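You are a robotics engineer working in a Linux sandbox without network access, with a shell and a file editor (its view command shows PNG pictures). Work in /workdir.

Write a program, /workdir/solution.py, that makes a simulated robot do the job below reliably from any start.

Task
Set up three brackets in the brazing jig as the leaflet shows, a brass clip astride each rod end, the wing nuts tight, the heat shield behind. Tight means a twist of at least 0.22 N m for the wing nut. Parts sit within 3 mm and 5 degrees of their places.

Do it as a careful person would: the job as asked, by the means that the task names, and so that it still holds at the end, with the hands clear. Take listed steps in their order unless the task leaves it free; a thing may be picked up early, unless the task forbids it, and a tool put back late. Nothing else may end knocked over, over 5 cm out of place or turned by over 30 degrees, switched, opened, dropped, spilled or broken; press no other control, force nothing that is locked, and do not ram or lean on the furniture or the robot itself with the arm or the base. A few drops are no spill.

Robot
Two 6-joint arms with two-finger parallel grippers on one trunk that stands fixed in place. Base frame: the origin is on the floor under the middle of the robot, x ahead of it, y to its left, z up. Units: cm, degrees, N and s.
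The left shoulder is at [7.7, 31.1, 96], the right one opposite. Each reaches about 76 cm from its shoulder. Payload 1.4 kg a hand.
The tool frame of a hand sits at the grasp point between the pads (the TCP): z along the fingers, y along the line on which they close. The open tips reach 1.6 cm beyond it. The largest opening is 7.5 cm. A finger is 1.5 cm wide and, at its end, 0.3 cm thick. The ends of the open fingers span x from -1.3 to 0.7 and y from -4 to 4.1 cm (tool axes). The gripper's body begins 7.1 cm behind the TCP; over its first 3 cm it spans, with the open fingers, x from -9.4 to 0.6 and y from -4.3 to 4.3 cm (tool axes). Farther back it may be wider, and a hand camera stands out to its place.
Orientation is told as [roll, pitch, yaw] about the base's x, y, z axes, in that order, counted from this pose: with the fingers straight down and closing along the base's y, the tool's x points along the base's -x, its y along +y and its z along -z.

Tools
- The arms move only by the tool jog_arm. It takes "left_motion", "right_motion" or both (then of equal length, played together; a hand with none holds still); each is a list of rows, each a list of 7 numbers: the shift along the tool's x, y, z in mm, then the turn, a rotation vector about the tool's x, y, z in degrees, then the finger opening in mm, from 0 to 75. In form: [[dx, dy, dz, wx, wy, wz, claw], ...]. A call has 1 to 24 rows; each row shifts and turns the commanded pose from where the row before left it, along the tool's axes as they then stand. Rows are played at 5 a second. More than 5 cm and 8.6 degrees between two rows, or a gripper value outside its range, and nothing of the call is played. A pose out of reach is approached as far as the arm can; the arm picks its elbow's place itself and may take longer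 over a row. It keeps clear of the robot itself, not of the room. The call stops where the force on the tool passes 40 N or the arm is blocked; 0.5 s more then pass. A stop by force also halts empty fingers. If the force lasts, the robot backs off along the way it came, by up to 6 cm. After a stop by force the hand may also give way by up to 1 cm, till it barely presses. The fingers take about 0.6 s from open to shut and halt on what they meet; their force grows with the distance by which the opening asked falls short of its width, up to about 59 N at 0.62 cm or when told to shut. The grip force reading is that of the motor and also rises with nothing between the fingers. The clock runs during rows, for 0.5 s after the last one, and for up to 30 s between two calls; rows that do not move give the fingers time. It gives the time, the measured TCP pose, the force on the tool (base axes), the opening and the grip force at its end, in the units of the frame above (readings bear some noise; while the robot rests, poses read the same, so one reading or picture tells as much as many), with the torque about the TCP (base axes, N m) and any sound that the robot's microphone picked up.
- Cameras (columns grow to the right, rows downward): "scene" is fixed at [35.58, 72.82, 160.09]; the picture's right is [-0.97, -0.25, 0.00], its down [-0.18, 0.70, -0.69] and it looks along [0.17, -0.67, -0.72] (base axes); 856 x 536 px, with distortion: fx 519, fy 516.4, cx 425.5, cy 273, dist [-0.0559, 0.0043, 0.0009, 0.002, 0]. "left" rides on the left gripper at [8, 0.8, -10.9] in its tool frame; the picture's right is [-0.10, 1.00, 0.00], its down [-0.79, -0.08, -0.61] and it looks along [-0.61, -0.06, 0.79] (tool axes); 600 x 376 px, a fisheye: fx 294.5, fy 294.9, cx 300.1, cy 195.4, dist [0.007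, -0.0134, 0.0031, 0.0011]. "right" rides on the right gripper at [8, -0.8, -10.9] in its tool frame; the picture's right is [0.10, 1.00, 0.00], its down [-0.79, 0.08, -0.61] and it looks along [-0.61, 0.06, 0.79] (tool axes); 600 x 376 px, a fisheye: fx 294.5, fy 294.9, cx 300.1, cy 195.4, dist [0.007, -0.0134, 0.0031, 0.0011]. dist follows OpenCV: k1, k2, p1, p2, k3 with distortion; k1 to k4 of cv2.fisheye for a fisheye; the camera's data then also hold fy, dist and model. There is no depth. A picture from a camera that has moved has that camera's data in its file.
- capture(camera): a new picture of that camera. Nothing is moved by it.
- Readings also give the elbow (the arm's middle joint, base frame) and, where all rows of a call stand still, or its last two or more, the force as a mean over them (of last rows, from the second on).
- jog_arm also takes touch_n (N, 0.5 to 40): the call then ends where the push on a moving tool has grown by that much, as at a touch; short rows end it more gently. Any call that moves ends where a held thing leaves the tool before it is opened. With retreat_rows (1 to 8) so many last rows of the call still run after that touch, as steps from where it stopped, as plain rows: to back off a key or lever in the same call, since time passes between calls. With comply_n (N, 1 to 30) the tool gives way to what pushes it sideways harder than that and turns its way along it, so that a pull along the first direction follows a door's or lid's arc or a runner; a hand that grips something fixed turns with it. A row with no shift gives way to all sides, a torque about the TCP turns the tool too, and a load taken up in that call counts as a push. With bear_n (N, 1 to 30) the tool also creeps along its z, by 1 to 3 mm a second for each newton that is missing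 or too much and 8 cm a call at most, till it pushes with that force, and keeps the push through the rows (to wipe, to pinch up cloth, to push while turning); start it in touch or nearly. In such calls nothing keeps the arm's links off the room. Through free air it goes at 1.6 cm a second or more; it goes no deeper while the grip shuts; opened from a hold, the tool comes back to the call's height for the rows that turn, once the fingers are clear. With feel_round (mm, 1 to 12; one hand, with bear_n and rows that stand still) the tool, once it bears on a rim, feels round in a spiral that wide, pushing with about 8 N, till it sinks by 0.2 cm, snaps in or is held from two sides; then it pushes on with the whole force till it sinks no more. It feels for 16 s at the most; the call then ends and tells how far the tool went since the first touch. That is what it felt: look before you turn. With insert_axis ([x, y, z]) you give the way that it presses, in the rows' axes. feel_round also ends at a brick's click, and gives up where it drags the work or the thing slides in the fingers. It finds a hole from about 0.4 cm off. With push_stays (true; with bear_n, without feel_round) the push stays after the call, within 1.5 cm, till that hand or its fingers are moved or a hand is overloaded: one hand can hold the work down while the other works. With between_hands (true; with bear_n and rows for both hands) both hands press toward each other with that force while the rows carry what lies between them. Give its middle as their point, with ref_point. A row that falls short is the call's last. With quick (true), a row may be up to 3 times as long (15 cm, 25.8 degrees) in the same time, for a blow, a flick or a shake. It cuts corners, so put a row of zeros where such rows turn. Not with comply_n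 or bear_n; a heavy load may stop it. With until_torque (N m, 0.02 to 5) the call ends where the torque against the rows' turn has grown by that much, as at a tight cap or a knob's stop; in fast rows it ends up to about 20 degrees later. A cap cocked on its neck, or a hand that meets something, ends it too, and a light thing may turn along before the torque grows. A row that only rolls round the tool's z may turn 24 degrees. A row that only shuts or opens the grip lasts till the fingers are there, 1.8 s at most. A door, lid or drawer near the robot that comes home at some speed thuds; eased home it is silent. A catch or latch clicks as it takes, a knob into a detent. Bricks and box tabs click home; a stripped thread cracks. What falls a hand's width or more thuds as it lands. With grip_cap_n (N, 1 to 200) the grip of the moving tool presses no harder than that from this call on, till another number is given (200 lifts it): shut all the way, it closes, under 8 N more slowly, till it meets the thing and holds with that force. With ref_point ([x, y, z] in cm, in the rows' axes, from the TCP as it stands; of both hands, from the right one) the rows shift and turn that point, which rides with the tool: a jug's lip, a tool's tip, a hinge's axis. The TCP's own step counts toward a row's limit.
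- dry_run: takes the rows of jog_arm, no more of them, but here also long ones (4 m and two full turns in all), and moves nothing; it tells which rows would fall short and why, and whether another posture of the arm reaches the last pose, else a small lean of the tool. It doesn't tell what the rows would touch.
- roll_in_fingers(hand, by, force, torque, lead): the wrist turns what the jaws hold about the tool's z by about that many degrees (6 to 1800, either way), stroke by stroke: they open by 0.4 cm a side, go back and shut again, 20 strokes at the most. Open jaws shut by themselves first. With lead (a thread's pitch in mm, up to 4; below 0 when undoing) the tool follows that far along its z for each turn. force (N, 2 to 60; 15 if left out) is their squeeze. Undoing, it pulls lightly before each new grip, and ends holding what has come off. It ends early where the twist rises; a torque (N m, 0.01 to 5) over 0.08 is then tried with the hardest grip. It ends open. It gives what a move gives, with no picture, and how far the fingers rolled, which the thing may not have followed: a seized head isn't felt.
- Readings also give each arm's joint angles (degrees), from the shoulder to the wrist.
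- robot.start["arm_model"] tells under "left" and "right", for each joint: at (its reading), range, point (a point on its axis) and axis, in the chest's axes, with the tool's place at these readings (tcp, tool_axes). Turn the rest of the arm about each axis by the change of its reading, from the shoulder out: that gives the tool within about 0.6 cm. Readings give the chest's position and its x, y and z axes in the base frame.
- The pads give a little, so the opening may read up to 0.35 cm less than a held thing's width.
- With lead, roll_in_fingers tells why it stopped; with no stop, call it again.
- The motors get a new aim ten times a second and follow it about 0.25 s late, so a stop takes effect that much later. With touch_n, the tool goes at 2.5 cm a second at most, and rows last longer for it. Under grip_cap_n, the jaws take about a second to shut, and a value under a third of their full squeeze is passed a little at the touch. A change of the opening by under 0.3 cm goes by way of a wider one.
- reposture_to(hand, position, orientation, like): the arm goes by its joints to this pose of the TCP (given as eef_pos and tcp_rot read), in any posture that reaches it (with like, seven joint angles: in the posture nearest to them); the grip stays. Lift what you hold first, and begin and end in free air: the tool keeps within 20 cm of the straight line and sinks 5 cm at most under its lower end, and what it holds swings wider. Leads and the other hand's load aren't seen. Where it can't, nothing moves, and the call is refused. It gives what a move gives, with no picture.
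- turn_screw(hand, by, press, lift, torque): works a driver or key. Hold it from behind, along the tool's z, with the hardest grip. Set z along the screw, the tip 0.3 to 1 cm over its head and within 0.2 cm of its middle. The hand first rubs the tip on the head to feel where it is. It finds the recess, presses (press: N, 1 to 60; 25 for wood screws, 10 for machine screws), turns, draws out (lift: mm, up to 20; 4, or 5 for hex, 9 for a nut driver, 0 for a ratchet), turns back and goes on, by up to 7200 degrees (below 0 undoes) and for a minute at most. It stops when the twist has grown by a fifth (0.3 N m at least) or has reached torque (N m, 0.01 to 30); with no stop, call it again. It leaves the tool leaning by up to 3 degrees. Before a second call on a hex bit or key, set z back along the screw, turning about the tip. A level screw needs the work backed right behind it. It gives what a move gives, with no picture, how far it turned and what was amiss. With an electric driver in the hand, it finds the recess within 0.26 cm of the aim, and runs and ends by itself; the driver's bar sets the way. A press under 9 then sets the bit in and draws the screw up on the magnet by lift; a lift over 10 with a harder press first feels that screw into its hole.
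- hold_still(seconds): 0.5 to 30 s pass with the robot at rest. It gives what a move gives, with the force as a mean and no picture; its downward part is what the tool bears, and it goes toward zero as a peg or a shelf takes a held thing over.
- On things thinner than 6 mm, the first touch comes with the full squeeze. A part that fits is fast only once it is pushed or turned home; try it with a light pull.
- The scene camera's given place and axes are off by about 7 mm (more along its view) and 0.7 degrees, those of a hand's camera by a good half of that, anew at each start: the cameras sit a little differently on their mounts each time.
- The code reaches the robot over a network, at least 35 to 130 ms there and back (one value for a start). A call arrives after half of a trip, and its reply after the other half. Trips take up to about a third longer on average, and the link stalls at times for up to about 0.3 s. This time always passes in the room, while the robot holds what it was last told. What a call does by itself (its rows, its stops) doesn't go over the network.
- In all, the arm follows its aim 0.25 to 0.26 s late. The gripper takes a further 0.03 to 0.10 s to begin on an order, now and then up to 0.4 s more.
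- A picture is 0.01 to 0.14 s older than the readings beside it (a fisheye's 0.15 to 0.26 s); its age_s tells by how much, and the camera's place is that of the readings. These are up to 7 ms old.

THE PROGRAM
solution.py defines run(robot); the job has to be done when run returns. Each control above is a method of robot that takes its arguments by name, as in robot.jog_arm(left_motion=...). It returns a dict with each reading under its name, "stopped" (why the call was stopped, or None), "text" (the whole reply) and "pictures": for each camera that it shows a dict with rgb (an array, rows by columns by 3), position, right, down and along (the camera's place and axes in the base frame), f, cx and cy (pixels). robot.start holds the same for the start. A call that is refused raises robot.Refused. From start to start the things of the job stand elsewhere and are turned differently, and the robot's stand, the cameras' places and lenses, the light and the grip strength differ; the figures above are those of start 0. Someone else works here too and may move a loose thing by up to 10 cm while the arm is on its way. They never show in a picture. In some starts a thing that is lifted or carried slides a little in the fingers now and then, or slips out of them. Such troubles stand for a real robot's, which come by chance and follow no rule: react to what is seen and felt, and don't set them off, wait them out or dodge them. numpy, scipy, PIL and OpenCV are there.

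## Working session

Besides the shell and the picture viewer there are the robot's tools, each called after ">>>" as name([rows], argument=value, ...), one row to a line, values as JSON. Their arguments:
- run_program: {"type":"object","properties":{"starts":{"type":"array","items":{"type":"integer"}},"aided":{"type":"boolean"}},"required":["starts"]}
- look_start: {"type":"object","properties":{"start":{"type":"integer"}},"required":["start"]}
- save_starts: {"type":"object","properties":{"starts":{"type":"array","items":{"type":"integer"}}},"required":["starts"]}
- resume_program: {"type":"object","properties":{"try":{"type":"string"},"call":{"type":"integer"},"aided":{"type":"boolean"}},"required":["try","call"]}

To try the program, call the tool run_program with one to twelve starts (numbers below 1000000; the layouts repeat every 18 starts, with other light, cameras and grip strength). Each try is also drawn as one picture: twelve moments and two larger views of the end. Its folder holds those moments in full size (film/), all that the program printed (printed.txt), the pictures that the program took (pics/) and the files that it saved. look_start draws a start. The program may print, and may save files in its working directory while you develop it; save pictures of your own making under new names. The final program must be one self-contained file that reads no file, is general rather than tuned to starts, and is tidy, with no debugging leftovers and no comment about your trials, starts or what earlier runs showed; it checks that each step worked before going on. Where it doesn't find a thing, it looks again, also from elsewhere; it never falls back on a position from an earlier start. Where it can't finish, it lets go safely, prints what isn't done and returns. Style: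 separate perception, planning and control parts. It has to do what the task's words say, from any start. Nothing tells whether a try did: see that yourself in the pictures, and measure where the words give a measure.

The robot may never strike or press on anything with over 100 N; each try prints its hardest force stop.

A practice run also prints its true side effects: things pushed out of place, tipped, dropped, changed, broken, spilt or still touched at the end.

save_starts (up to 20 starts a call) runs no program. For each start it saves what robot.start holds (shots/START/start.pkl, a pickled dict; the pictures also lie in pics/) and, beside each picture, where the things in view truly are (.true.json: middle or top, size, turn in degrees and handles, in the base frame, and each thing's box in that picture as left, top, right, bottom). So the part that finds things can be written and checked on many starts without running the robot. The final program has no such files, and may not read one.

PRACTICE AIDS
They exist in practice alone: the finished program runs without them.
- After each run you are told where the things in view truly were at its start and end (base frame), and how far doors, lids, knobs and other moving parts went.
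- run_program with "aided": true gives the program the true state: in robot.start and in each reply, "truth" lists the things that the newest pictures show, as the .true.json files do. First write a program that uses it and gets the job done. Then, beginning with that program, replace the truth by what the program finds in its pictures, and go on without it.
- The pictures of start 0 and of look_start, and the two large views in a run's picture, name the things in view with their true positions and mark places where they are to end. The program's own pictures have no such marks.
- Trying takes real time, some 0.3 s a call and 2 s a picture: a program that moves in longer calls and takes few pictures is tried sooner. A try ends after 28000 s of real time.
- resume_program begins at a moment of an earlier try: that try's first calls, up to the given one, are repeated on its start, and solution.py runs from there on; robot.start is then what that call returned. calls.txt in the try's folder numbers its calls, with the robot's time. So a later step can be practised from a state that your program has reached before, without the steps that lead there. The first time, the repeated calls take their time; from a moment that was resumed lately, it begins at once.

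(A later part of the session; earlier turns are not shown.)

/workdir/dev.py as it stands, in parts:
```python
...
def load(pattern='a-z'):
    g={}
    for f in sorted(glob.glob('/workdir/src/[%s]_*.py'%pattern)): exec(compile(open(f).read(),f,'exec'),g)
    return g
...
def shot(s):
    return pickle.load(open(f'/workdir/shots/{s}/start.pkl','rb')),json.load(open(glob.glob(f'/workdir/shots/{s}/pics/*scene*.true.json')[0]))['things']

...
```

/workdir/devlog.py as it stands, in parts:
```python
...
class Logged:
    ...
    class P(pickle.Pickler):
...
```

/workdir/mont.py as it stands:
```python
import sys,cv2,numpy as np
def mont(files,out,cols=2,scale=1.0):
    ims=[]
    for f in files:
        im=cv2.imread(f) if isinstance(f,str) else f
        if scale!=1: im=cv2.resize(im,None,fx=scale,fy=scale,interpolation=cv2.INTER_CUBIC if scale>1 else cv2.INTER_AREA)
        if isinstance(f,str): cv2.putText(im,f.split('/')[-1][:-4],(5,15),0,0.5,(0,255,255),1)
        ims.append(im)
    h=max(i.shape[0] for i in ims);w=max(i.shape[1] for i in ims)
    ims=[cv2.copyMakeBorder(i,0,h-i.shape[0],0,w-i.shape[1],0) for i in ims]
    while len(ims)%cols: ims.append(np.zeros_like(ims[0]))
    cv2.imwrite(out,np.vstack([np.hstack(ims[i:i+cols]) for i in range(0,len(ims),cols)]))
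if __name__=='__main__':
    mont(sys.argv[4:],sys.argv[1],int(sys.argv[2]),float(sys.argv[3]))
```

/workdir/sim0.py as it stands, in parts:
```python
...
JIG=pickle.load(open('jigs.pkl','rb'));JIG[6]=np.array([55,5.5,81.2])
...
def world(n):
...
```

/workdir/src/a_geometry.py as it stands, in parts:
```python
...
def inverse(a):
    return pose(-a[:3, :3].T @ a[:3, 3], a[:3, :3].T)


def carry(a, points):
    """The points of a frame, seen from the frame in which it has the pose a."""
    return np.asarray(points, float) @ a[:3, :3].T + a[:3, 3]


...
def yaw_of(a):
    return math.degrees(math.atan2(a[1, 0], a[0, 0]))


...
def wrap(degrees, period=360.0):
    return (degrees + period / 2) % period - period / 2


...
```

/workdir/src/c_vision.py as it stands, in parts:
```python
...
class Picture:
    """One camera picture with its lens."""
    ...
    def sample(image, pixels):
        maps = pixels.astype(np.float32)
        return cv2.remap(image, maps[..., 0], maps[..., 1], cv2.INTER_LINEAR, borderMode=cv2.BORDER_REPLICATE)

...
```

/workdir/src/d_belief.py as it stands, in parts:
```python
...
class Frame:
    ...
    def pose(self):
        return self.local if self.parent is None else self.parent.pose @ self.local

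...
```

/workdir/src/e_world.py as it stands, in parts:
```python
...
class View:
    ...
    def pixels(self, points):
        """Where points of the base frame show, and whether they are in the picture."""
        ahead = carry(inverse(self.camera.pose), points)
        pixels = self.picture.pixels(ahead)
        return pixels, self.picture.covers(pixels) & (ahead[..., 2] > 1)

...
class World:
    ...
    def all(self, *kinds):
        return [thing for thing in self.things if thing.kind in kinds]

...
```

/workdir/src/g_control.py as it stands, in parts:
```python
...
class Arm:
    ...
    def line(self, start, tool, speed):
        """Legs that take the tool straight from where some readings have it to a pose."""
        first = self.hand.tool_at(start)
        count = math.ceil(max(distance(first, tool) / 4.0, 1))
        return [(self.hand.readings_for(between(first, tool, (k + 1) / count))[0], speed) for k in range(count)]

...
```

```bash
cd /workdir; cat x3.py; echo ------; cat x6_strokes.py; echo ------; cat x6.py; echo -----; cat x8.py; echo -----; cat sim0.py; echo ----
```

```text
def main(robot):
    J=Job(robot);J.scout.survey()
    for t in J.world.things: note('found',t.kind,t.centre,yaw_of(t.pose),np.array(t.merits))
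    for kind in ('sheet','rod','clip','strap'):
        for i in range(KINDS[kind][0]):
            try: J.fill(kind,i)
            except Trouble as e: print(kind,i,e);break
    for a in J.arms.values(): a.park()
------
def nutfit(J,view,nut):
    W=J.world;best=None
    for yaw in range(0,180,15):
        where=nut.pose@flat_pose(0,0,0,yaw)
        fit=W.fit(view,where,[(nut.shape,where)],spread_of((.08,.08,.3),(2,2,8)),[nut],2)
        if fit and (best is None or fit.merit>best[0].merit): best=(fit,where)
    fit,where=best;nut.local=inverse(nut.parent.pose)@where@fit.motion
    l=inverse(W.jig.pose@seats('nut')[0])@nut.pose
    print(len(ROBOT.log)-1,'nut %.2f'%fit.merit,l[:3,3],'yaw %.0f tilt %.1f'%(yaw_of(l)%180,tilt_of(l)))
def grip_at(axis,azimuth,tilt):
    axes=leaning(azimuth,tilt);t=math.tan(math.radians(tilt))
    return pose(axis+.45*Z-min(.25*(1/t-t),.6)*rot(Z,azimuth)@X-axes@PAD[0],axes)
def sweep(W,nut,axis):
    T=W.terrain([nut]);best=(0,)
    az=np.arange(-150,151,5)
    for (side,hand),tilt in itertools.product(W.hands.items(),range(15,55,5)):
        tools=np.array([grip_at(axis,a,tilt) for a in az]);ok=np.isfinite(tool_costs(hand,T,tools,np.full(len(az),1.7),np.full(len(az),5.5)))&(hand.readings_for(tools)[1]>5)
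        for good,run in itertools.groupby(zip(ok,az),lambda p:p[0]):
            run=[a for _,a in run]
            if good and min(run[-1]-run[0],150)-tilt/2>best[0]: best=(min(run[-1]-run[0],150)-tilt/2,side,tilt,run[-1],max(run[0],run[-1]-150))
    return best[1:]
def main(robot):
    J=restore(robot,'018_start8',342);W=J.world;H=J.handler;seat=lambda:W.jig.pose@seats('nut')[0]
    nut=min(W.all('nut'),key=lambda t:distance(t.pose,seat()))
    side,tilt,a0,a1=sweep(W,nut,seat()[:3,3]);arm=J.scout.use(side);hand=arm.hand
    axis=lambda:np.r_[seat()[:2,3],max(nut.pose[2,3],seat()[2,3])]
    arm.travel(shifted(grip_at(axis(),a0,tilt),2.5*Z),5.8);nutfit(J,J.scout.look(arm),nut)
    arm.reach(grip_at(axis(),a0,tilt));Q=lambda x:hand.readings_for(grip_at(axis(),x,tilt))[0]
    az=lambda:yaw_of(arm.tool@pose(turn=DOWN))
    def way(a,b,step):
        q=[Q(x) for x in np.linspace(a,b,1+math.ceil(abs(a-b)/step))]
        return [n+np.clip(n-m,-1,1)*arm.LAG for m,n in zip(q,q[1:])]
    def torque():
        d=(Q(az()-1)-Q(az()+1))/2;return np.radians(arm.STIFFNESS*(arm.aim-arm.readings))@d-np.radians(arm.STIFFNESS*arm.LAG)@abs(d)
    def say(t0):
        r=arm.reply;print('%.1fs w%.2f az%.0f T%.2f m%.2f'%(r['clock']-t0,hand.opening,az(),torque(),r[side+'_moment'][2]),r['stopped'] or '',r.get('sound') or '')
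    def back(): arm.play([arm.aim]+way(az(),a0,20),5.8,quick=True)
    while nut.pose[2,3]-seat()[2,3]>.16:
        for n in range(2):
            t=arm.reply['clock'];arm.play([arm.aim]+way(az(),a1,14),0,quick=True,until_torque=.6);say(t);back()
        nutfit(J,J.scout.look(arm),nut);save(J)
    for k in range(5):
        t=arm.reply['clock'];arm.set_claw(0);done=not arm.play(way(az(),a1,5),until_torque=.2);say(t);print('turn' in arm.reply['text'] and arm.reply['text'][:300])
        if done: break
        back();nutfit(J,J.scout.look(arm),nut);save(J)
    a=az();save(J)
    for k in range(14):
        t=arm.reply['clock'];arm.play(way(a,a-4,4));a-=4;say(t)
        if torque()>2.5 or a<a1: break
    arm.play([arm.readings]);back();nutfit(J,J.scout.look(arm),nut);arm.rise(3)
------
def nutfit(J,view,nut):
    W=J.world;best=None
    for yaw in range(0,180,15):
        where=nut.pose@flat_pose(0,0,0,yaw)
        fit=W.fit(view,where,[(nut.shape,where)],spread_of((.08,.08,.3),(2,2,8)),[nut],2)
        if fit and (best is None or fit.merit>best[0].merit): best=(fit,where)
    fit,where=best;nut.local=inverse(nut.parent.pose)@where@fit.motion
    l=inverse(W.jig.pose@seats('nut')[0])@nut.pose
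    print(len(ROBOT.log)-1,'nut %.2f'%fit.merit,l[:3,3],'yaw %.0f tilt %.1f'%(yaw_of(l)%180,tilt_of(l)))
def grip_at(axis,azimuth,tilt):
    axes=leaning(azimuth,tilt);t=math.tan(math.radians(tilt))
    return pose(axis+.45*Z-min(.25*(1/t-t),.6)*rot(Z,azimuth)@X-axes@PAD[0],axes)
def sweep(W,nut,axis):
    T=W.terrain([nut]);best=(0,)
    az=np.arange(-150,151,5)
    for (side,hand),tilt in itertools.product(W.hands.items(),range(15,55,5)):
        tools=np.array([grip_at(axis,a,tilt) for a in az]);ok=np.isfinite(tool_costs(hand,T,tools,np.full(len(az),1.7),np.full(len(az),5.5)))&(hand.readings_for(tools)[1]>5)
        for good,run in itertools.groupby(zip(ok,az),lambda p:p[0]):
            run=[a for _,a in run]
            if good and min(run[-1]-run[0],150)-tilt/2>best[0]: best=(min(run[-1]-run[0],150)-tilt/2,side,tilt,run[-1],max(run[0],run[-1]-150))
    return best[1:]
def main(robot):
    J=restore(robot,'023_start8',396);W=J.world;H=J.handler;seat=lambda:W.jig.pose@seats('nut')[0]
    nut=min(W.all('nut'),key=lambda t:distance(t.pose,seat()))
    side,tilt,a0,a1=sweep(W,nut,seat()[:3,3]);arm=J.scout.use(side);hand=arm.hand
    axis=lambda:np.r_[seat()[:2,3],max(nut.pose[2,3],seat()[2,3])]
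    arm.reach(grip_at(axis(),a0,tilt));Q=lambda x:hand.readings_for(grip_at(axis(),x,tilt))[0]
    az=lambda:yaw_of(arm.tool@pose(turn=DOWN))
    def way(a,b,step):
        q=[Q(x) for x in np.linspace(a,b,1+math.ceil(abs(a-b)/step))]
        return [n+np.clip(n-m,-1,1)*arm.LAG for m,n in zip(q,q[1:])]
    def torque():
        d=(Q(az()-1)-Q(az()+1))/2;return np.radians(arm.STIFFNESS*(arm.aim-arm.readings))@d-np.radians(arm.STIFFNESS*arm.LAG)@abs(d)
    def say(t0):
        r=arm.reply;print('%.1fs w%.2f az%.0f T%.2f m%.2f'%(r['clock']-t0,hand.opening,az(),torque(),r[side+'_moment'][2]),r['stopped'] or '',r.get('sound') or '')
    def back(): arm.play([arm.aim]+way(az(),a0,20),5.8,quick=True)
    arm.set_claw(0);a=az()
    for k in range(40):
        t=arm.reply['clock'];arm.play(way(a,a-10,5));a-=10;print('%.0f:%.2f'%(az(),arm.reply[side+'_moment'][2]),arm.reply['stopped'] or '',arm.reply.get('sound') or '',end='|')
        if arm.reply.get('sound') or a<a1+10: break
    arm.play([arm.readings]);back();nutfit(J,J.scout.look(arm),nut);arm.rise(3)
-----
def main(robot):
    J=restore(robot,'025_start10',26);W=J.world;S=J.scout;arm=J.arms['left'];sh=W.all('shield')[0];hand=arm.hand;t0=arm.tool
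    def say(s):
        print(s,'w%.2f F%.0f'%(hand.opening,arm.reply['left_grip_force']),arm.tool[:3,3]-t0[:3,3],pose_step(inverse(t0)@arm.tool)[3:],arm.reply['stopped'] or '',arm.reply.get('sound') or '')
    def see():
        v=arm.view();print('   truth',truth('shield',sh.centre),truth('sheet',sh.centre))
    see();arm.play([arm.aim]*2,0,grip_cap_n=12);arm.play([arm.aim]*5);say('shut');see()
    start=arm.tool;load=.5;risen=0;c=sh.centre;arm.lead=np.sign(hand.readings_for(shifted(start,Z))[0]-arm.readings)*arm.LAG
    for k in range(9):
        want=min(max(risen,0)+.5,3.5);sag=arm.sag(c+risen*Z)
        arm.play([hand.readings_for(shifted(start,want*Z))[0]+arm.lead-load*sag]*2)
        risen=arm.tool[2,3]-start[2,3];load+=.7*(want-risen)/-(arm.levers(c)[2]@np.radians(sag));say('up L%.2f'%load)
        if k%3==2: see()
    save(J)
    arm.take(robot.hold_still(seconds=15));say('wait');see()
    arm.play([arm.aim]*4,0,grip_cap_n=200);say('hard');see()
    arm.take(robot.hold_still(seconds=20));say('wait');see()
-----
from dev import *
globals().update(load('a-f'))
JIG=pickle.load(open('jigs.pkl','rb'));JIG[6]=np.array([55,5.5,81.2])
K={'sheet offcut':'sheet','brass clip':'clip','heat shield':'shield','bent rod':'rod','clamp strap':'strap'}
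def world(n):
    st,tr=shot(n);W=World(st);S=spread_of(.01,.01)
    W.add('jig',pose(JIG[n]),S)
    sh=[x for x in tr if x['name']=='heat shield'][0];B=flat_pose(*sh['centre'][:2],BOARD,sh['yaw']+90)@pose((-13,0,0));W.add('sheet board',B,S)
    rods=[x for x in tr if x['name']=='bent rod'];R=flat_pose(*rods[1]['centre'][:2],BOARD,rods[1]['yaw']+92)@pose((-7.4,0,0));W.add('rod board',R,S)
    for t in tr:
        k=K.get(t['name'])
        if k in(None,'clip'): continue
        p=flat_pose(*t['centre'][:2],t['foot_top_z'][0],t['yaw']+90)
        if k=='strap' and t['tilt']:
            if t['tilt']==90: p=p@pose((-.69,0,1),rot(Y,90))
            else: p=W.terrain().rest(SHAPES[k],shifted(p,Z))
        W.add(k,p,S)
        if k=='sheet': W.add('pedestal',p,S)
    for x in(-11,-3.5,4):
        for y in(-4.2,-9): W.add('clip',B@flat_pose(x,y,0,x*.9+7),S)
    for y,a in((7.5,0),(0,20),(-7.5,40)): W.add('nut',R@flat_pose(-12.5,y,0,a+90),S)
    return W
if __name__=='__main__':
  for n in map(int,sys.argv[1:]):
    W=world(n);t0=time.time();out=[]
    for kind in('sheet','rod','clip','strap','nut'):
        txt=kind+':'
        for i,seat in enumerate(seats(kind)):
            seat=W.jig.pose@seat
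            free=[t for t in W.all(kind) if t.seat is None]
            if not free: break
            for th in sorted(free,key=lambda t:t.centre[0]):
              s=''
              for k in range(4):
                c=Carrier(W,th);leg=c.plan(seat,False)
                if leg is None or leg.cost>12: leg=c.plan(seat,True)
                if leg is None: s+='X';break
                g=inverse(th.pose)@leg.tool;skew=angle_between(g,leg.grasp.tool)
                s+='%s%.0f'%(leg.side[0],180-tilt_of(leg.tool))+('s%.0f'%skew if skew>1 else '')+('/%.0f'%leg.cost if k==0 else '')
                th.local=leg.goal
                if distance(leg.goal,seat)<.1: th.seat=i;break
              txt+=' '+s
              if th.seat is not None: break
        out.append(txt)
    print(n,JIG[n][:2],' | '.join(out),'%.0fs'%(time.time()-t0),flush=True)
----
```

```bash
cd /workdir; ls runs; python3 - <<'E'
import pickle,glob,re,collections
C=collections.Counter()
for f in sorted(glob.glob('runs/0*/log.pkl')):
    try:
        log,notes=pickle.load(open(f,'rb'))
        for i,(n,k,r) in enumerate(log):
            if r.get('stopped'): C[(f[5:16],re.sub(r'\d+','N',r['stopped'])[:230])]+=1
            if r.get('sound'): C[(f[5:16],'SOUND '+str(r['sound'])[:100])]+=1
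        g=[(a[1],a[2],round(a[3]-a[2],2),a[4]) for i,a in notes if a[0]=='grip']
        if g and len(g)>10: print(f,g)
    except Exception as e: pass
for k,v in C.items(): print(k,v)
E
cat dev.py notes.py pv.py; ls v | head -50
```

```text
002_start0
003_start8
004_start8
005_start3
005_start8
006_start0
006_start3
006_start5
006_start8
007_start0
007_start8
008_start3
008_start6
009_start16
009_start2
009_start3
009_start9
010_start0
010_start8
011_start8
012_start8
013_start8
014_start8
015_start0
015_start17
015_start8
016_start8
017_start8
018_start8
019_start8
020_start8
021_start8
022_start8
023_start8
024_start8
025_start10
026_start16
027_start10
runs/010_start0/log.pkl [('sheet', 4.82, -0.08, 28.8), ('sheet', 4.82, -0.08, 28.7), ('sheet', 4.82, -0.4, 0.3), ('rod', 5.44, -0.1, 28.6), ('rod', 5.44, -0.1, 29.2), ('rod', 5.44, -0.06, 34.6), ('clip', 1.0, -0.04, 30.1), ('clip', 1.0, -0.07, 37.3), ('clip', 1.0, -0.04, 37.1), ('clip', 1.0, -0.07, 36.3), ('clip', 1.0, -0.04, 35.9), ('clip', 1.0, -0.04, 32.3), ('strap', 6.38, -0.01, 34.7), ('strap', 6.38, -0.01, 35.0), ('strap', 6.38, -0.01, 34.1), ('strap', 6.38, -0.01, 35.3), ('strap', 6.38, 0.02, 35.8)]
runs/010_start8/log.pkl [('sheet', 4.82, -0.09, 29.2), ('sheet', 4.82, -0.09, 29.3), ('rod', 5.44, -0.11, 29.0), ('rod', 5.44, -0.11, 28.9), ('strap', 6.38, -0.01, 36.1), ('strap', 6.38, 0.04, 36.5), ('strap', 2.0, -0.41, 0.0), ('strap', 2.0, -0.42, 0.1), ('strap', 2.0, -0.43, 0.0), ('strap', 2.0, -0.44, 0.1), ('strap', 2.0, -0.46, 0.1)]
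runs/015_start17/log.pkl [('sheet', 4.82, -0.11, 23.1), ('sheet', 4.82, -0.03, 23.8), ('sheet', 4.82, -0.11, 22.7), ('sheet', 4.82, -0.07, 22.5), ('rod', 5.44, -0.04, 22.2), ('rod', 5.44, -0.08, 23.1), ('rod', 5.44, -0.08, 23.4), ('rod', 5.44, -0.08, 23.4), ('clip', 1.0, -0.05, 28.8), ('clip', 1.0, -0.05, 26.9), ('strap', 6.38, 0.42, 0.0), ('strap', 6.38, 0.0, 29.1)]
('010_start8/', 'stopped in row N (right hand): the force on the tool passed its limit at N N (the readings are from after the stop); the commanded pose is now the measured one') 2
('015_start17', 'stopped in row N (right hand): the force on the tool passed its limit at N N (the readings are from after the stop); the commanded pose is now the measured one') 1
('022_start8/', 'stopped in row N (left hand): the held thing left the tool; the commanded pose is now the measured one') 1
('023_start8/', 'stopped in row N (left hand): the torque grew by the amount asked; the commanded pose is now the measured one') 1
('027_start10', 'stopped in row N (left hand): the held thing left the tool; the commanded pose is now the measured one') 1
import glob,pickle,sys,time,json
def load(pattern='a-z'):
    g={}
    for f in sorted(glob.glob('/workdir/src/[%s]_*.py'%pattern)): exec(compile(open(f).read(),f,'exec'),g)
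    return g
import numpy as np,cv2
np.set_printoptions(precision=2,suppress=True,linewidth=200)
from mont import mont
def draw(pic,outlines,scale=3,crop=None,gain=1.15,measure=0):
    im=np.clip(pic.rgb[...,::-1]*gain,0,255).astype(np.uint8)
    x0,y0,x1,y1=[int(v) for v in crop] if crop is not None else (0,0,im.shape[1],im.shape[0])
    im=cv2.warpAffine(im,np.float32([[scale,0,-x0*scale],[0,scale,-y0*scale]]),(int((x1-x0)*scale),int((y1-y0)*scale)),flags=cv2.INTER_CUBIC)
    for k,o in enumerate(outlines):
        if not len(o.points): continue
        s=o.support()
        for p,w in zip(o.pixels,s):
            q=(p-[x0,y0])*scale
            cv2.circle(im,(int(q[0]*16),int(q[1]*16)),16 if scale>=2 else 10,(0,255,0) if w>.4 else (255,0,255),-1,cv2.LINE_AA,4)
    return np.rot90(im,2).copy() if pic.fisheye else im
def shot(s):
    return pickle.load(open(f'/workdir/shots/{s}/start.pkl','rb')),json.load(open(glob.glob(f'/workdir/shots/{s}/pics/*scene*.true.json')[0]))['things']

def runlog(run):
    d=glob.glob('/workdir/runs/'+run+'*')[0];L,N=pickle.load(open(d+'/log.pkl','rb'));return d,L,N
def pic_of(d,L,i,cam):
    p=dict(L[i][2]['pictures'][cam]);n=sum(1 for l in L[:i] if cam in (l[2].get('pictures') or {}))
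    f=sorted(glob.glob(d+'/pics/*_%s.png'%cam),key=lambda x:int(x.split('/')[-1].split('_')[0]))
    n+=len(f)-sum(1 for l in L if cam in (l[2].get('pictures') or {}))
    p['rgb']=cv2.imread(f[n])[...,::-1].copy();return p
def start_of(d,L):
    st=dict(L[0][2]);st['pictures']={k:dict(v,rgb=np.zeros((376,600,3),np.uint8)) for k,v in (st.get('pictures') or {}).items()};return st
def scatter(x,y,c=None,title='',xl=None,yl=None,W=300,H=260):
    x,y=np.asarray(x,float),np.asarray(y,float);xl=xl or np.percentile(x,[.5,99.5]);yl=yl or np.percentile(y,[1,99])
    im=np.full((H,W,3),255,np.uint8);P=lambda a,b:(int(15+(a-xl[0])/(xl[1]-xl[0])*(W-30)),int(H-20-(b-yl[0])/(yl[1]-yl[0])*(H-45)))
    cv2.line(im,P(xl[0],0),P(xl[1],0),(190,)*3);cv2.line(im,P(0,yl[0]),P(0,yl[1]),(190,)*3)
    c=np.zeros(len(x)) if c is None else np.asarray(c,float);col=cv2.applyColorMap((np.clip(c,0,1)*255).astype(np.uint8)[None],cv2.COLORMAP_JET)[0]
    for a,b,k in zip(x,y,col): cv2.circle(im,P(a,b),2,k.tolist(),-1)
    cv2.putText(im,'%s y %.2f..%.2f'%(title,*yl),(3,14),0,.42,(0,0,0));cv2.putText(im,'x %.1f..%.1f'%tuple(xl),(3,H-4),0,.42,(0,0,0));return im
from dev import *
import re
d,L,N=runlog(sys.argv[1]);pat=sys.argv[2] if len(sys.argv)>2 else '.';lo,hi=(map(int,sys.argv[3:5])) if len(sys.argv)>4 else (0,1e9)
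def f(x):
    if isinstance(x,np.ndarray): return '['+' '.join('%.2f'%v for v in x.ravel())+']'
    return '%.2f'%x if isinstance(x,(float,np.floating)) else str(x)
rows=[(i,' '.join(map(f,a))) for i,a in N]+[(i,'STOP '+str(l[2]['stopped'])) for i,l in enumerate(L) if l[2].get('stopped')]
for i,s in sorted(rows,key=lambda r:r[0]):
    if re.search(pat,s) and lo<=i<=hi: print(i,re.sub(r'(?<![0-9])0\.','.',s).replace('-.00','0').replace(' .00',' 0'),end=' | ')
print()
"pv.py RUN calls [span]: crops round the fingertips of hand pictures"
from dev import *
d,L,N=runlog(sys.argv[1]);r=int(sys.argv[3]) if len(sys.argv)>3 else 90
caps=[i for i,l in enumerate(L) if l[0]=='capture'];calls=[int(x) for x in sys.argv[2].split(',')] if sys.argv[2][0]!='-' else caps[int(sys.argv[2]):]
ims=[];fs=sorted(glob.glob(d+'/pics/*.png'),key=lambda x:int(x.split('/')[-1].split('_')[0]));fs=fs[len(fs)-len(caps):]
for c in calls:
    i=max(k for k in caps if k<=c);im=cv2.imread(fs[caps.index(i)]);cx,cy=300,170
    im=np.rot90(im[max(cy-int(r*.75),0):cy+int(r*.75),cx-r:cx+r],2);im=cv2.resize(im,(400,300),interpolation=cv2.INTER_CUBIC)
    im=np.clip(im*(200/max(np.percentile(im,95),40)),0,255).astype(np.uint8);cv2.putText(im,str(i),(5,20),0,.7,(0,255,255),2);ims.append(im)
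mont(ims,'v/a.png',2 if len(ims) in(2,4) else 3)
a.png
above.png
b.png
jig0.png
leaf0.png
s1.txt
s2.txt
scenes0.png
scenes1.png
scenes2.png
```

View /workdir/start0/pics/000_scene.png

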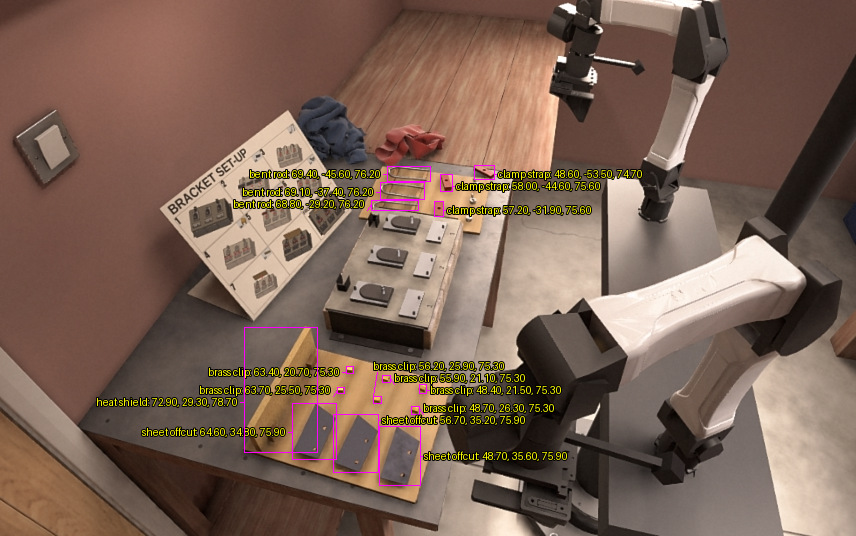

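```bash
cd /workdir; cat x7.py; for r in 024_start8 025_start10 026_start16 027_start10; do echo == $r; ls runs/$r; cat runs/$r/printed.txt | head -30; done; cat t18.py; cat t17.py; cat t16.py
```

```text
def edge_grasp(g,alpha,flip,lean,m=.3):
    R=rot(Y,-lean)@rot(X,alpha)@leaning(90*flip,0);c=rot(Y,-lean)@X;f=rot(Y,-lean)@-Z
    t=math.radians(lean);w=1.2/math.cos(t)+m*math.tan(t)
    pad=PAD@R.T;low=pad[(pad@f).argmax()]
    return pose(np.array([.6,g,7.6])+m*f-w/2*c-low+Y*low[1]-Y*1.6*R[1,2],R),w
def main(robot):
    J=Job(robot);W=J.world;S=J.scout
    for arm in J.arms.values(): arm.park()
    S.find_fixture("left","jig",np.array([50.0,0.0,JIG_TOP]),JIG_TOP,(-18,18),[0]);S.look_at('left',W.jig.centre,26,0,91.)
    b=W.jig.pose[:3,3]+(-5,34,BOARD-JIG_TOP);S.find_fixture('left','sheet board',b,BOARD,(b[1]-12,b[1]+12),[-4,0,4])
    B=W.all('sheet board')[0];sh=W.all('shield')[0]
    for a in (8,-1):
        v=S.look_at('left',carry(B.pose,a*X),20);W.discover(v,'sheet',carry(B.pose,a*X),(9,12),[UPRIGHT])
    arm=J.arms['left'];save(J);print(sh.centre,arm.hand.base.pose[:3,3])
    for lean,flip in itertools.product(range(30,60,2),(1,-1)):
        G,w=edge_grasp(0,0,flip,lean)
        if min(arm.hand.readings_for(shifted(sh.pose@G,h*Z))[1] for h in (0,3))>1: break
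    print(lean,flip,w)
    arm.travel(shifted(sh.pose@G,2.5*Z),w+2);f=W.follow(S.look(arm),sh);print(f and f.merit)
    arm.reach(shifted(sh.pose@G,1.1*Z));W.follow(S.look(arm),sh)
    arm.sink(lambda:carry(sh.pose@G,PAD[0])-carry(arm.tool,PAD[0]),.15,.15,.4);save(J)
    say=lambda s:print(s,arm.hand.opening,arm.reply['left_grip_force'],pose_step(inverse(sh.pose@G)@arm.tool),arm.reply['stopped'] or '',arm.reply.get('sound') or '')
    say('at');arm.set_claw(.9);say('shut');S.look(arm);say('wait')
    for k in range(4): arm.creep(1.0*Z);say('up')
    S.look(arm);say('wait');arm.take(robot.hold_still(seconds=10));S.look(arm);say('wait')
== 024_start8
calls.txt
film
film.png
log.pkl
pics
printed.txt
solution.py
states.pkl
38:0.21  |26:0.24  |17:0.26  |8:0.34  |-2:0.44  |-12:0.51  |-21:0.55  |-31:0.69  |-40:0.81  |-50:0.98  |-60:1.11  |-69:1.12  |-78:1.41  |-87:1.56  |20 nut 0.79 [ 0.08  0.08 -0.04] yaw 122 tilt 0.2
real 47 cpu 1 calls 22
== 025_start10
calls.txt
film
film.png
log.pkl
pics
printed.txt
solution.py
states.pkl
[75.05 27.66 78.71] [ 6.3  29.8  96.14]
42 1 1.8848804888170032
0.8594117433894488
at 3.91 0.0 [-0.03  0.28  0.13 -0.35 -0.02 -0.03]  
shut 1.67 49.4 [ 0.07  0.09 -0.09 -0.24  0.28 -0.17]  
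wait 1.67 48.8 [-0.01  0.32 -0.21 -0.55 -0.08 -0.26]  
up 1.63 47.5 [ 0.01  0.17 -0.46 -0.8  -0.19 -0.27]  
up 1.53 41.3 [-0.15  0.17 -1.06 -2.49 -0.47 -0.5 ]  
up 1.5 39.8 [-0.12 -0.03 -1.55 -3.05 -0.45 -0.5 ]  
up 1.43 57.0 [-0.08 -0.41 -2.3  -3.6  -0.42 -0.51]  
wait 1.43 56.8 [ 0.37 -0.03 -1.65 -5.4   1.47 -0.29]  
wait 1.39 56.9 [-0.1   0.14 -1.4  -5.44  1.61  0.14]  
real 107 cpu 10 calls 39
== 026_start16
pics
== 027_start10
calls.txt
film
film.png
log.pkl
pics
printed.txt
solution.py
states.pkl
   truth [ 75.   28.2  78.7 -91.    0. ] [ 66.6  33.4  75.9 -90.    0. ]
shut w1.84 F13 [-0.14  0.02  0.17] [-0.28  0.1  -0.37]  
   truth [ 74.8  28.2  78.7 -91.    5. ] [ 66.6  33.4  75.9 -90.    0. ]
up L0.54 w1.70 F9 [-0.36  0.    0.62] [-1.06  0.23 -0.23]  
up L0.53 w0.78 F0 [-0.36  0.01  1.13] [-0.86  0.31 -0.31] stopped in row 2 (left hand): the held thing left the tool; the commanded pose is now the measured one 
up L0.28 w0.00 F44 [-0.11  0.02  2.01] [-0.05  0.33 -0.17]  
   truth [ 75.   28.2  78.7 -91.    0. ] [ 66.5  33.4  75.9 -90.    0. ]
up L0.05 w0.00 F43 [-0.03  0.02  2.87] [ 0.07  0.34 -0.18]  
up L0.03 w0.00 F44 [-0.13  0.03  3.39] [-0.32  0.34 -0.19]  
up L-0.19 w0.00 F44 [ 0.02 -0.02  4.02] [-0.01  0.35 -0.2 ]  
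   truth [ 75.   28.2  78.7 -91.    0. ] [ 66.5  33.4  75.9 -90.    0. ]
up L-0.01 w0.00 F43 [-0.37  0.01  3.39] [-1.11  0.4  -0.26]  
up L0.04 w0.00 F44 [-0.29 -0.02  3.58] [-0.81  0.47 -0.19]  
up L-0.03 w0.00 F44 [-0.18 -0.    3.78] [-0.51  0.34 -0.2 ]  
   truth [ 75.   28.2  78.7 -91.    0. ] [ 66.5  33.4  75.9 -90.    0. ]
wait w0.00 F44 [-0.12 -0.05  4.01] [-0.31  0.41 -0.13]  
   truth [ 75.   28.2  78.7 -91.    0. ] [ 66.5  33.4  75.9 -90.    0. ]
hard w0.00 F44 [-0.11 -0.05  4.03] [-0.2   0.42 -0.13]  
   truth [ 75.   28.2  78.7 -91.    0. ] [ 66.5  33.4  75.9 -90.    0. ]
wait w0.00 F44 [-0.11 -0.02  4.06] [-0.2   0.42 -0.13]  
   truth [ 75.   28.2  78.7 -91.    0. ] [ 66.5  33.4  75.9 -90.    0. ]
real 82 cpu 0 calls 31
from sim0 import *
def G(g,alpha,FL,depth):
    R=rot(X,alpha)@leaning(90*FL,0);p=PAD@R.T;return pose(np.array((0,g,7.6-depth))-p[p[:,2].argmin()]*(0,1,1),R)
ls=np.arange(0,76,1)
def lean(h,w,T,zs,piv):
    ok=np.minimum(*[h.readings_for(np.array([shifted(turned(w@T,rot(w[:3,1],-l),carry(w,piv)),z*Z) for l in ls]))[1] for z in zs])>1.5
    return ls[ok.argmax()] if ok.any() else 99
for n in (14,10,0,15,16,17,7,4,1,3,2):
    W=world(n);h=W.hands['left'];sh=W.all('shield')[0];src=flat_pose(*sh.pose[:3,3],wrap(yaw_of(sh.pose),180));d=W.jig.pose@flat_pose(9,0,1.9);res=[]
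    for g,a,FL in ((0,0,1),(0,0,-1),(4,0,1),(4,-15,1),(8,0,1),(8,0,-1),(8,-15,1),(8,-30,1),(8,-30,-1)):
        T=G(g,a,FL,1.2);T2=G(g,a,FL,1.8)
        res.append('%d/%d/%d'%(lean(h,shifted(src,-12*X),T,(0,2.5),(0,0,6.5)),lean(h,d,T2,(0,1.5),(0,0,0)),lean(h,W.jig.pose@flat_pose(9-.2,0,0),T2,(0,1),(0,0,5.8))))
    print('%2d'%n,' '.join('%9s'%r for r in res))
from sim0 import *
def grip_at(axis,azimuth,tilt):
    axes=leaning(azimuth,tilt);t=math.tan(math.radians(tilt))
    return pose(axis+.45*Z-min(.25*(1/t-t),.6)*rot(Z,azimuth)@X-axes@PAD[0],axes)
az=np.arange(-150,151,5)
for n in range(18):
    W=world(n);W.things=[t for t in W.things if t.kind in('jig','sheet board','rod board','shield')]
    for k in('sheet','rod','clip','strap','nut'):
        for s in seats(k): W.add(k,W.jig.pose@s,spread_of(0,0))
    txt='%2d %s'%(n,JIG[n][:2])
    for nut in W.all('nut'):
        T=W.terrain([nut]);txt+=' |'
        for side,hand in W.hands.items():
            best=(0,0,0)
            for tilt in range(15,60,5):
                tools=np.array([grip_at(nut.pose[:3,3],a,tilt) for a in az]);ok=np.isfinite(tool_costs(hand,T,tools,np.full(len(az),1.7),np.full(len(az),5.5)))&(hand.readings_for(tools)[1]>3)
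                for good,run in itertools.groupby(zip(ok,az),lambda p:p[0]):
                    run=[a for _,a in run]
                    if good and min(run[-1]-run[0],180)>best[0]: best=(min(run[-1]-run[0],180),tilt,run[0])
            txt+=' %s%d@%d'%(side[0],*best[:2])
    print(txt)
from sim0 import *
BP=np.r_[BODY_POINTS,box((-7.5,-1.3),(-3.2,3.2),(-17,-20))]
for n in (3,4,7,9,13,16,2):
    W=world(n);th=max(W.all('strap'),key=lambda t:t.centre[0]);T=W.terrain([th]);h=W.hands['right']
    out=[]
    for name,pts in (('end',[(0,2.4,0),(0,-2.4,0)]),('mid',[(0,0,0)])):
        res=[]
        for p in pts:
            P=carry(th.pose,p);P[2]=74.4
            O=[(az,t,r) for az in range(-30,100,5) for t in range(20,80,5) for r in range(-90,91,10)]
            R=np.array([rot(rot(Z,az)@X,r) @leaning(az,t) if 0 else leaning(az,t)@rot(Z,r) for az,t,r in O])
            tools=np.tile(np.eye(4),(len(O),1,1));tools[:,:3,:3]=R;tools[:,:3,3]=P-R@np.array([0,0,1.6])+.5*Z
            room=h.readings_for(tools)[1];b=carry_all(tools,BP);cl=(b[...,2]-T.at(b,.8)).min(1)
            f=carry_all(tools,finger_points(3.5));f=f[:,finger_points(3.5)[:,2]<0];cf=(f[...,2]-T.at(f,.3)).min(1)
            ok=(room>0)&(cl>.3)&(cf>0)
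            ax=R[:,:,1];roll=np.degrees(np.arcsin(abs(ax[:,2])));sk=abs(wrap(np.degrees(np.arctan2(ax[:,1],ax[:,0]))-yaw_of(th.pose),180))
            for i in np.flatnonzero(ok): res.append((roll[i],sk[i],O[i],room[i]))
        if not res: out.append(name+' none');continue
        a=min(res,key=lambda r:r[0]+r[1]);b=min(res,key=lambda r:r[0]+90-r[1])
        out.append('%s n=%d across: roll %.0f skew %.0f %s room %.0f | along: roll %.0f skew %.0f %s'%(name,len(res),*a,b[0],90-b[1],b[2]))
    print(n,th.centre,'\n   '.join(['']+out))cat: runs/026_start16/printed.txt: No such file or directory
```

View /workdir/v/leaf0.png

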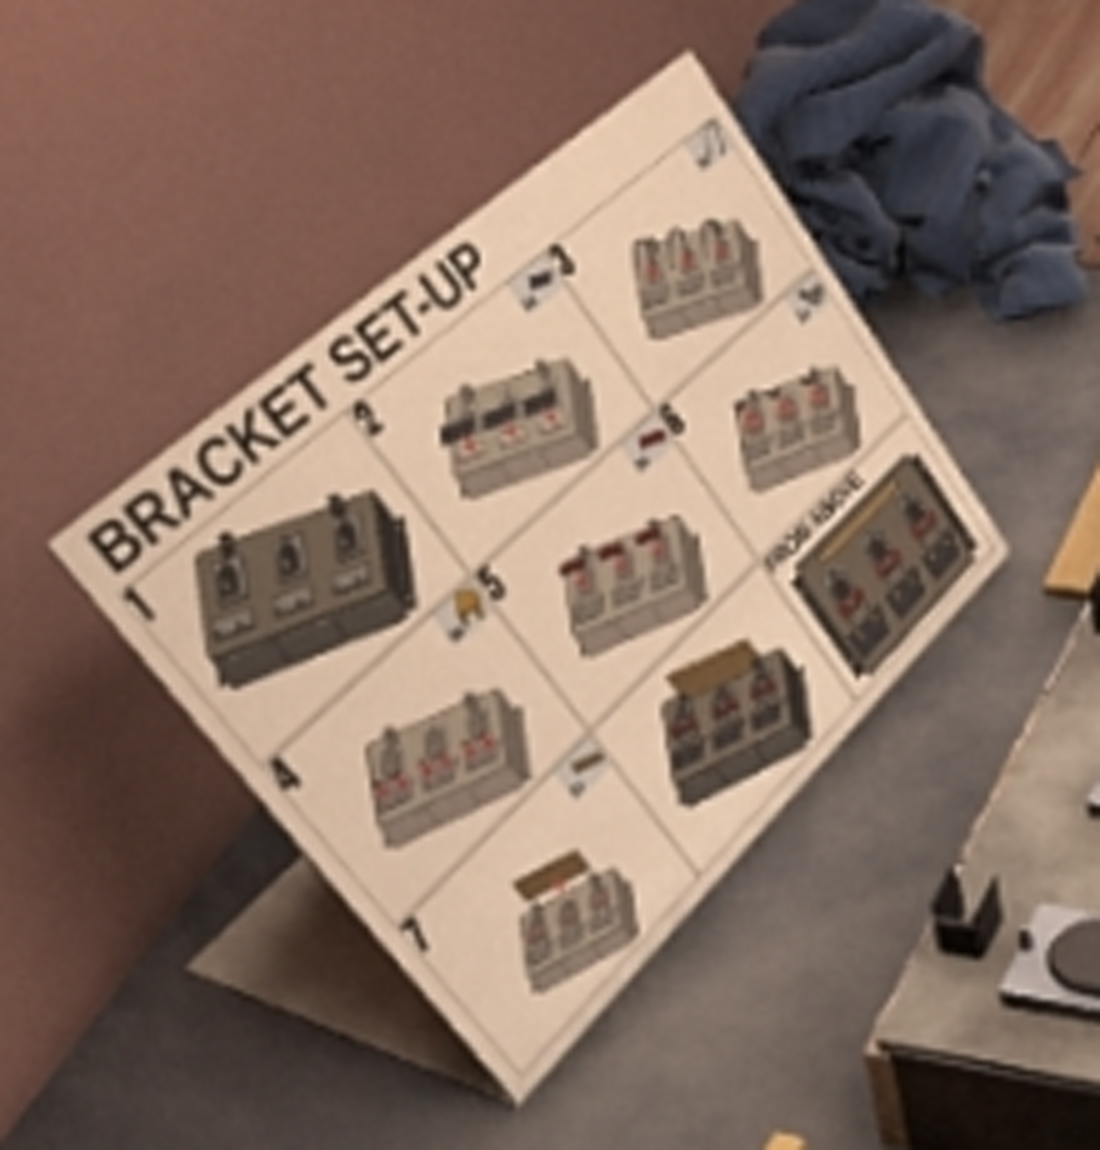

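```bash
cd /workdir; sed -i "/pedestal/d" sim0.py; cat > t21.py <<'E'
from sim0 import *
ims=[]
for n in range(18):
    W=world(n);st,tr=shot(n);P=Picture(st['pictures']['scene']);j=JIG[n];sh=W.all('shield')[0];B=W.all('sheet board')[0]
    xs=np.arange(-30,6,.125);ys=np.arange(58,10,-.125)
    pts=np.stack([j[0]+xs[None,:]+0*ys[:,None],j[1]+ys[:,None]+0*xs[None,:],np.full((len(ys),len(xs)),74.)],-1)
    im=P.sample(P.rgb,P.pixels(carry(inverse(P.told),pts)));im=np.clip(im[...,::-1]*1.3,0,255).astype(np.uint8).copy()
    for x in(-19,): cv2.line(im,(int((x+30)*8),0),(int((x+30)*8),30),(0,255,0),1);cv2.line(im,(int((x+30)*8),350),(int((x+30)*8),384),(0,255,0),1)
    cv2.putText(im,str(n),(5,20),0,.7,(0,255,255),2);ims.append(im[:,:220])
    print(n,j[:2],'shield',sh.pose[:2,3],'yaw %.0f'%wrap(yaw_of(sh.pose),180),'board-jig',B.pose[:2,3]-j[:2])
mont(ims,'v/a.png',6)
E
python3 t21.py
```

```text
0 [61.3  -3.15] shield [72.9 29.3] yaw -3 board-jig [-1.38 33.13]
1 [55.7   3.15] shield [66.7 38.5] yaw 1 board-jig [-2.   35.12]
2 [46.6 -4.2] shield [56.  29.4] yaw 1 board-jig [-3.6  33.37]
3 [50.1 -4.9] shield [63. 29.] yaw 0 board-jig [-0.1 33.9]
4 [ 55.35 -10.5 ] shield [67.5 24.6] yaw -3 board-jig [-0.83 35.78]
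5 [58.85 -4.55] shield [72.8 31. ] yaw 1 board-jig [ 0.95 35.32]
6 [55.   5.5] shield [68. 39.] yaw 3 board-jig [ 0.02 32.82]
7 [56.4  -4.55] shield [70.6 30.9] yaw 1 board-jig [ 1.2  35.22]
8 [50.1 -4.9] shield [61.  28.6] yaw 0 board-jig [-2.1 33.5]
9 [50.45 -6.65] shield [64.8 28.1] yaw -1 board-jig [ 1.35 34.98]
10 [59.9  -5.95] shield [75.  28.2] yaw -1 board-jig [ 2.1  34.38]
11 [55.7  -0.35] shield [68.9 33.2] yaw -3 board-jig [ 0.22 34.23]
12 [56.4 -1.4] shield [72.5 35.3] yaw -2 board-jig [ 3.11 37.15]
13 [53.25  5.6 ] shield [69.3 39.3] yaw -3 board-jig [ 3.07 34.38]
14 [61.65 -7.  ] shield [73.  27.6] yaw -2 board-jig [-1.64 35.05]
15 [ 60.6 -11.9] shield [71.1 23.3] yaw 1 board-jig [-2.5  34.97]
16 [60.25 -4.55] shield [72.  28.9] yaw 2 board-jig [-1.24 33.  ]
17 [56.75 10.15] shield [71.  45.3] yaw -1 board-jig [ 1.25 35.38]
```

View /workdir/v/a.png

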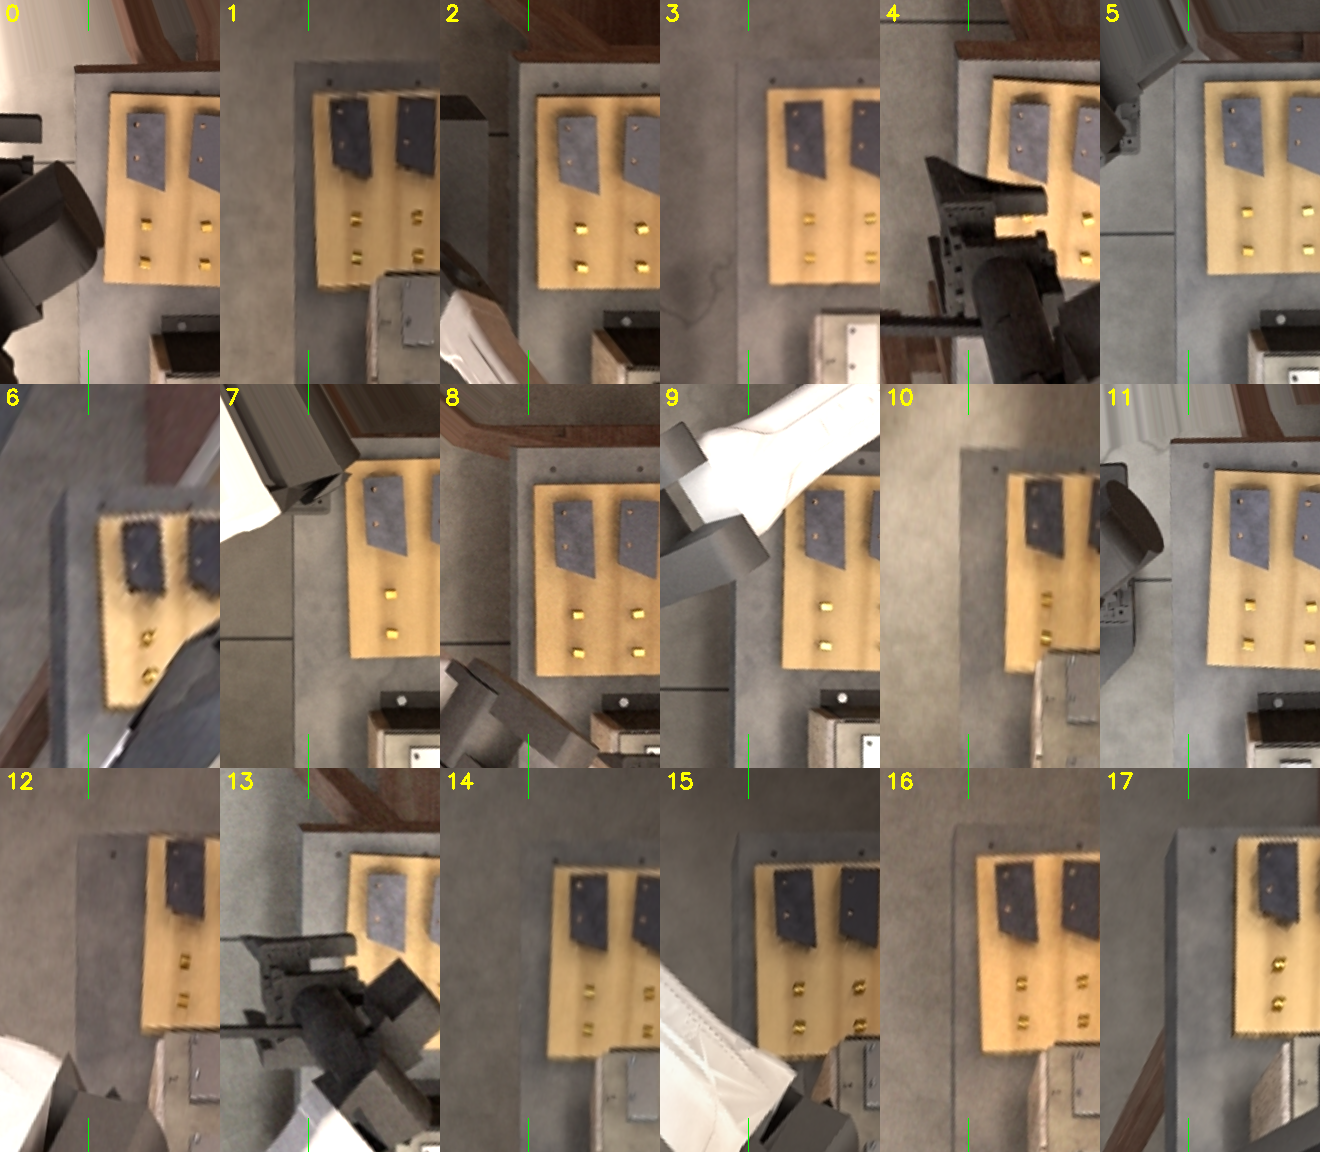

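```bash
cd /workdir; ls -la src v/a.png
```

```text
-rw-r--r-- 1 agent agent 1967907 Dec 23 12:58 v/a.png

src:
total 112
drwxr-xr-x  2 agent agent  4096 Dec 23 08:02 .
drwxr-xr-x 10 agent agent  4096 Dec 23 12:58 ..
-rw-r--r--  1 agent agent  8506 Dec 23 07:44 a_geometry.py
-rw-r--r--  1 agent agent  9506 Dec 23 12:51 b_models.py
-rw-r--r--  1 agent agent 14018 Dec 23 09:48 c_vision.py
-rw-r--r--  1 agent agent  7324 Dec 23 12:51 d_belief.py
-rw-r--r--  1 agent agent 19120 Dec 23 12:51 e_world.py
-rw-r--r--  1 agent agent 13276 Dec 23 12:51 f_planning.py
-rw-r--r--  1 agent agent  7736 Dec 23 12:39 g_control.py
-rw-r--r--  1 agent agent  9360 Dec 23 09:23 h_job.py
```

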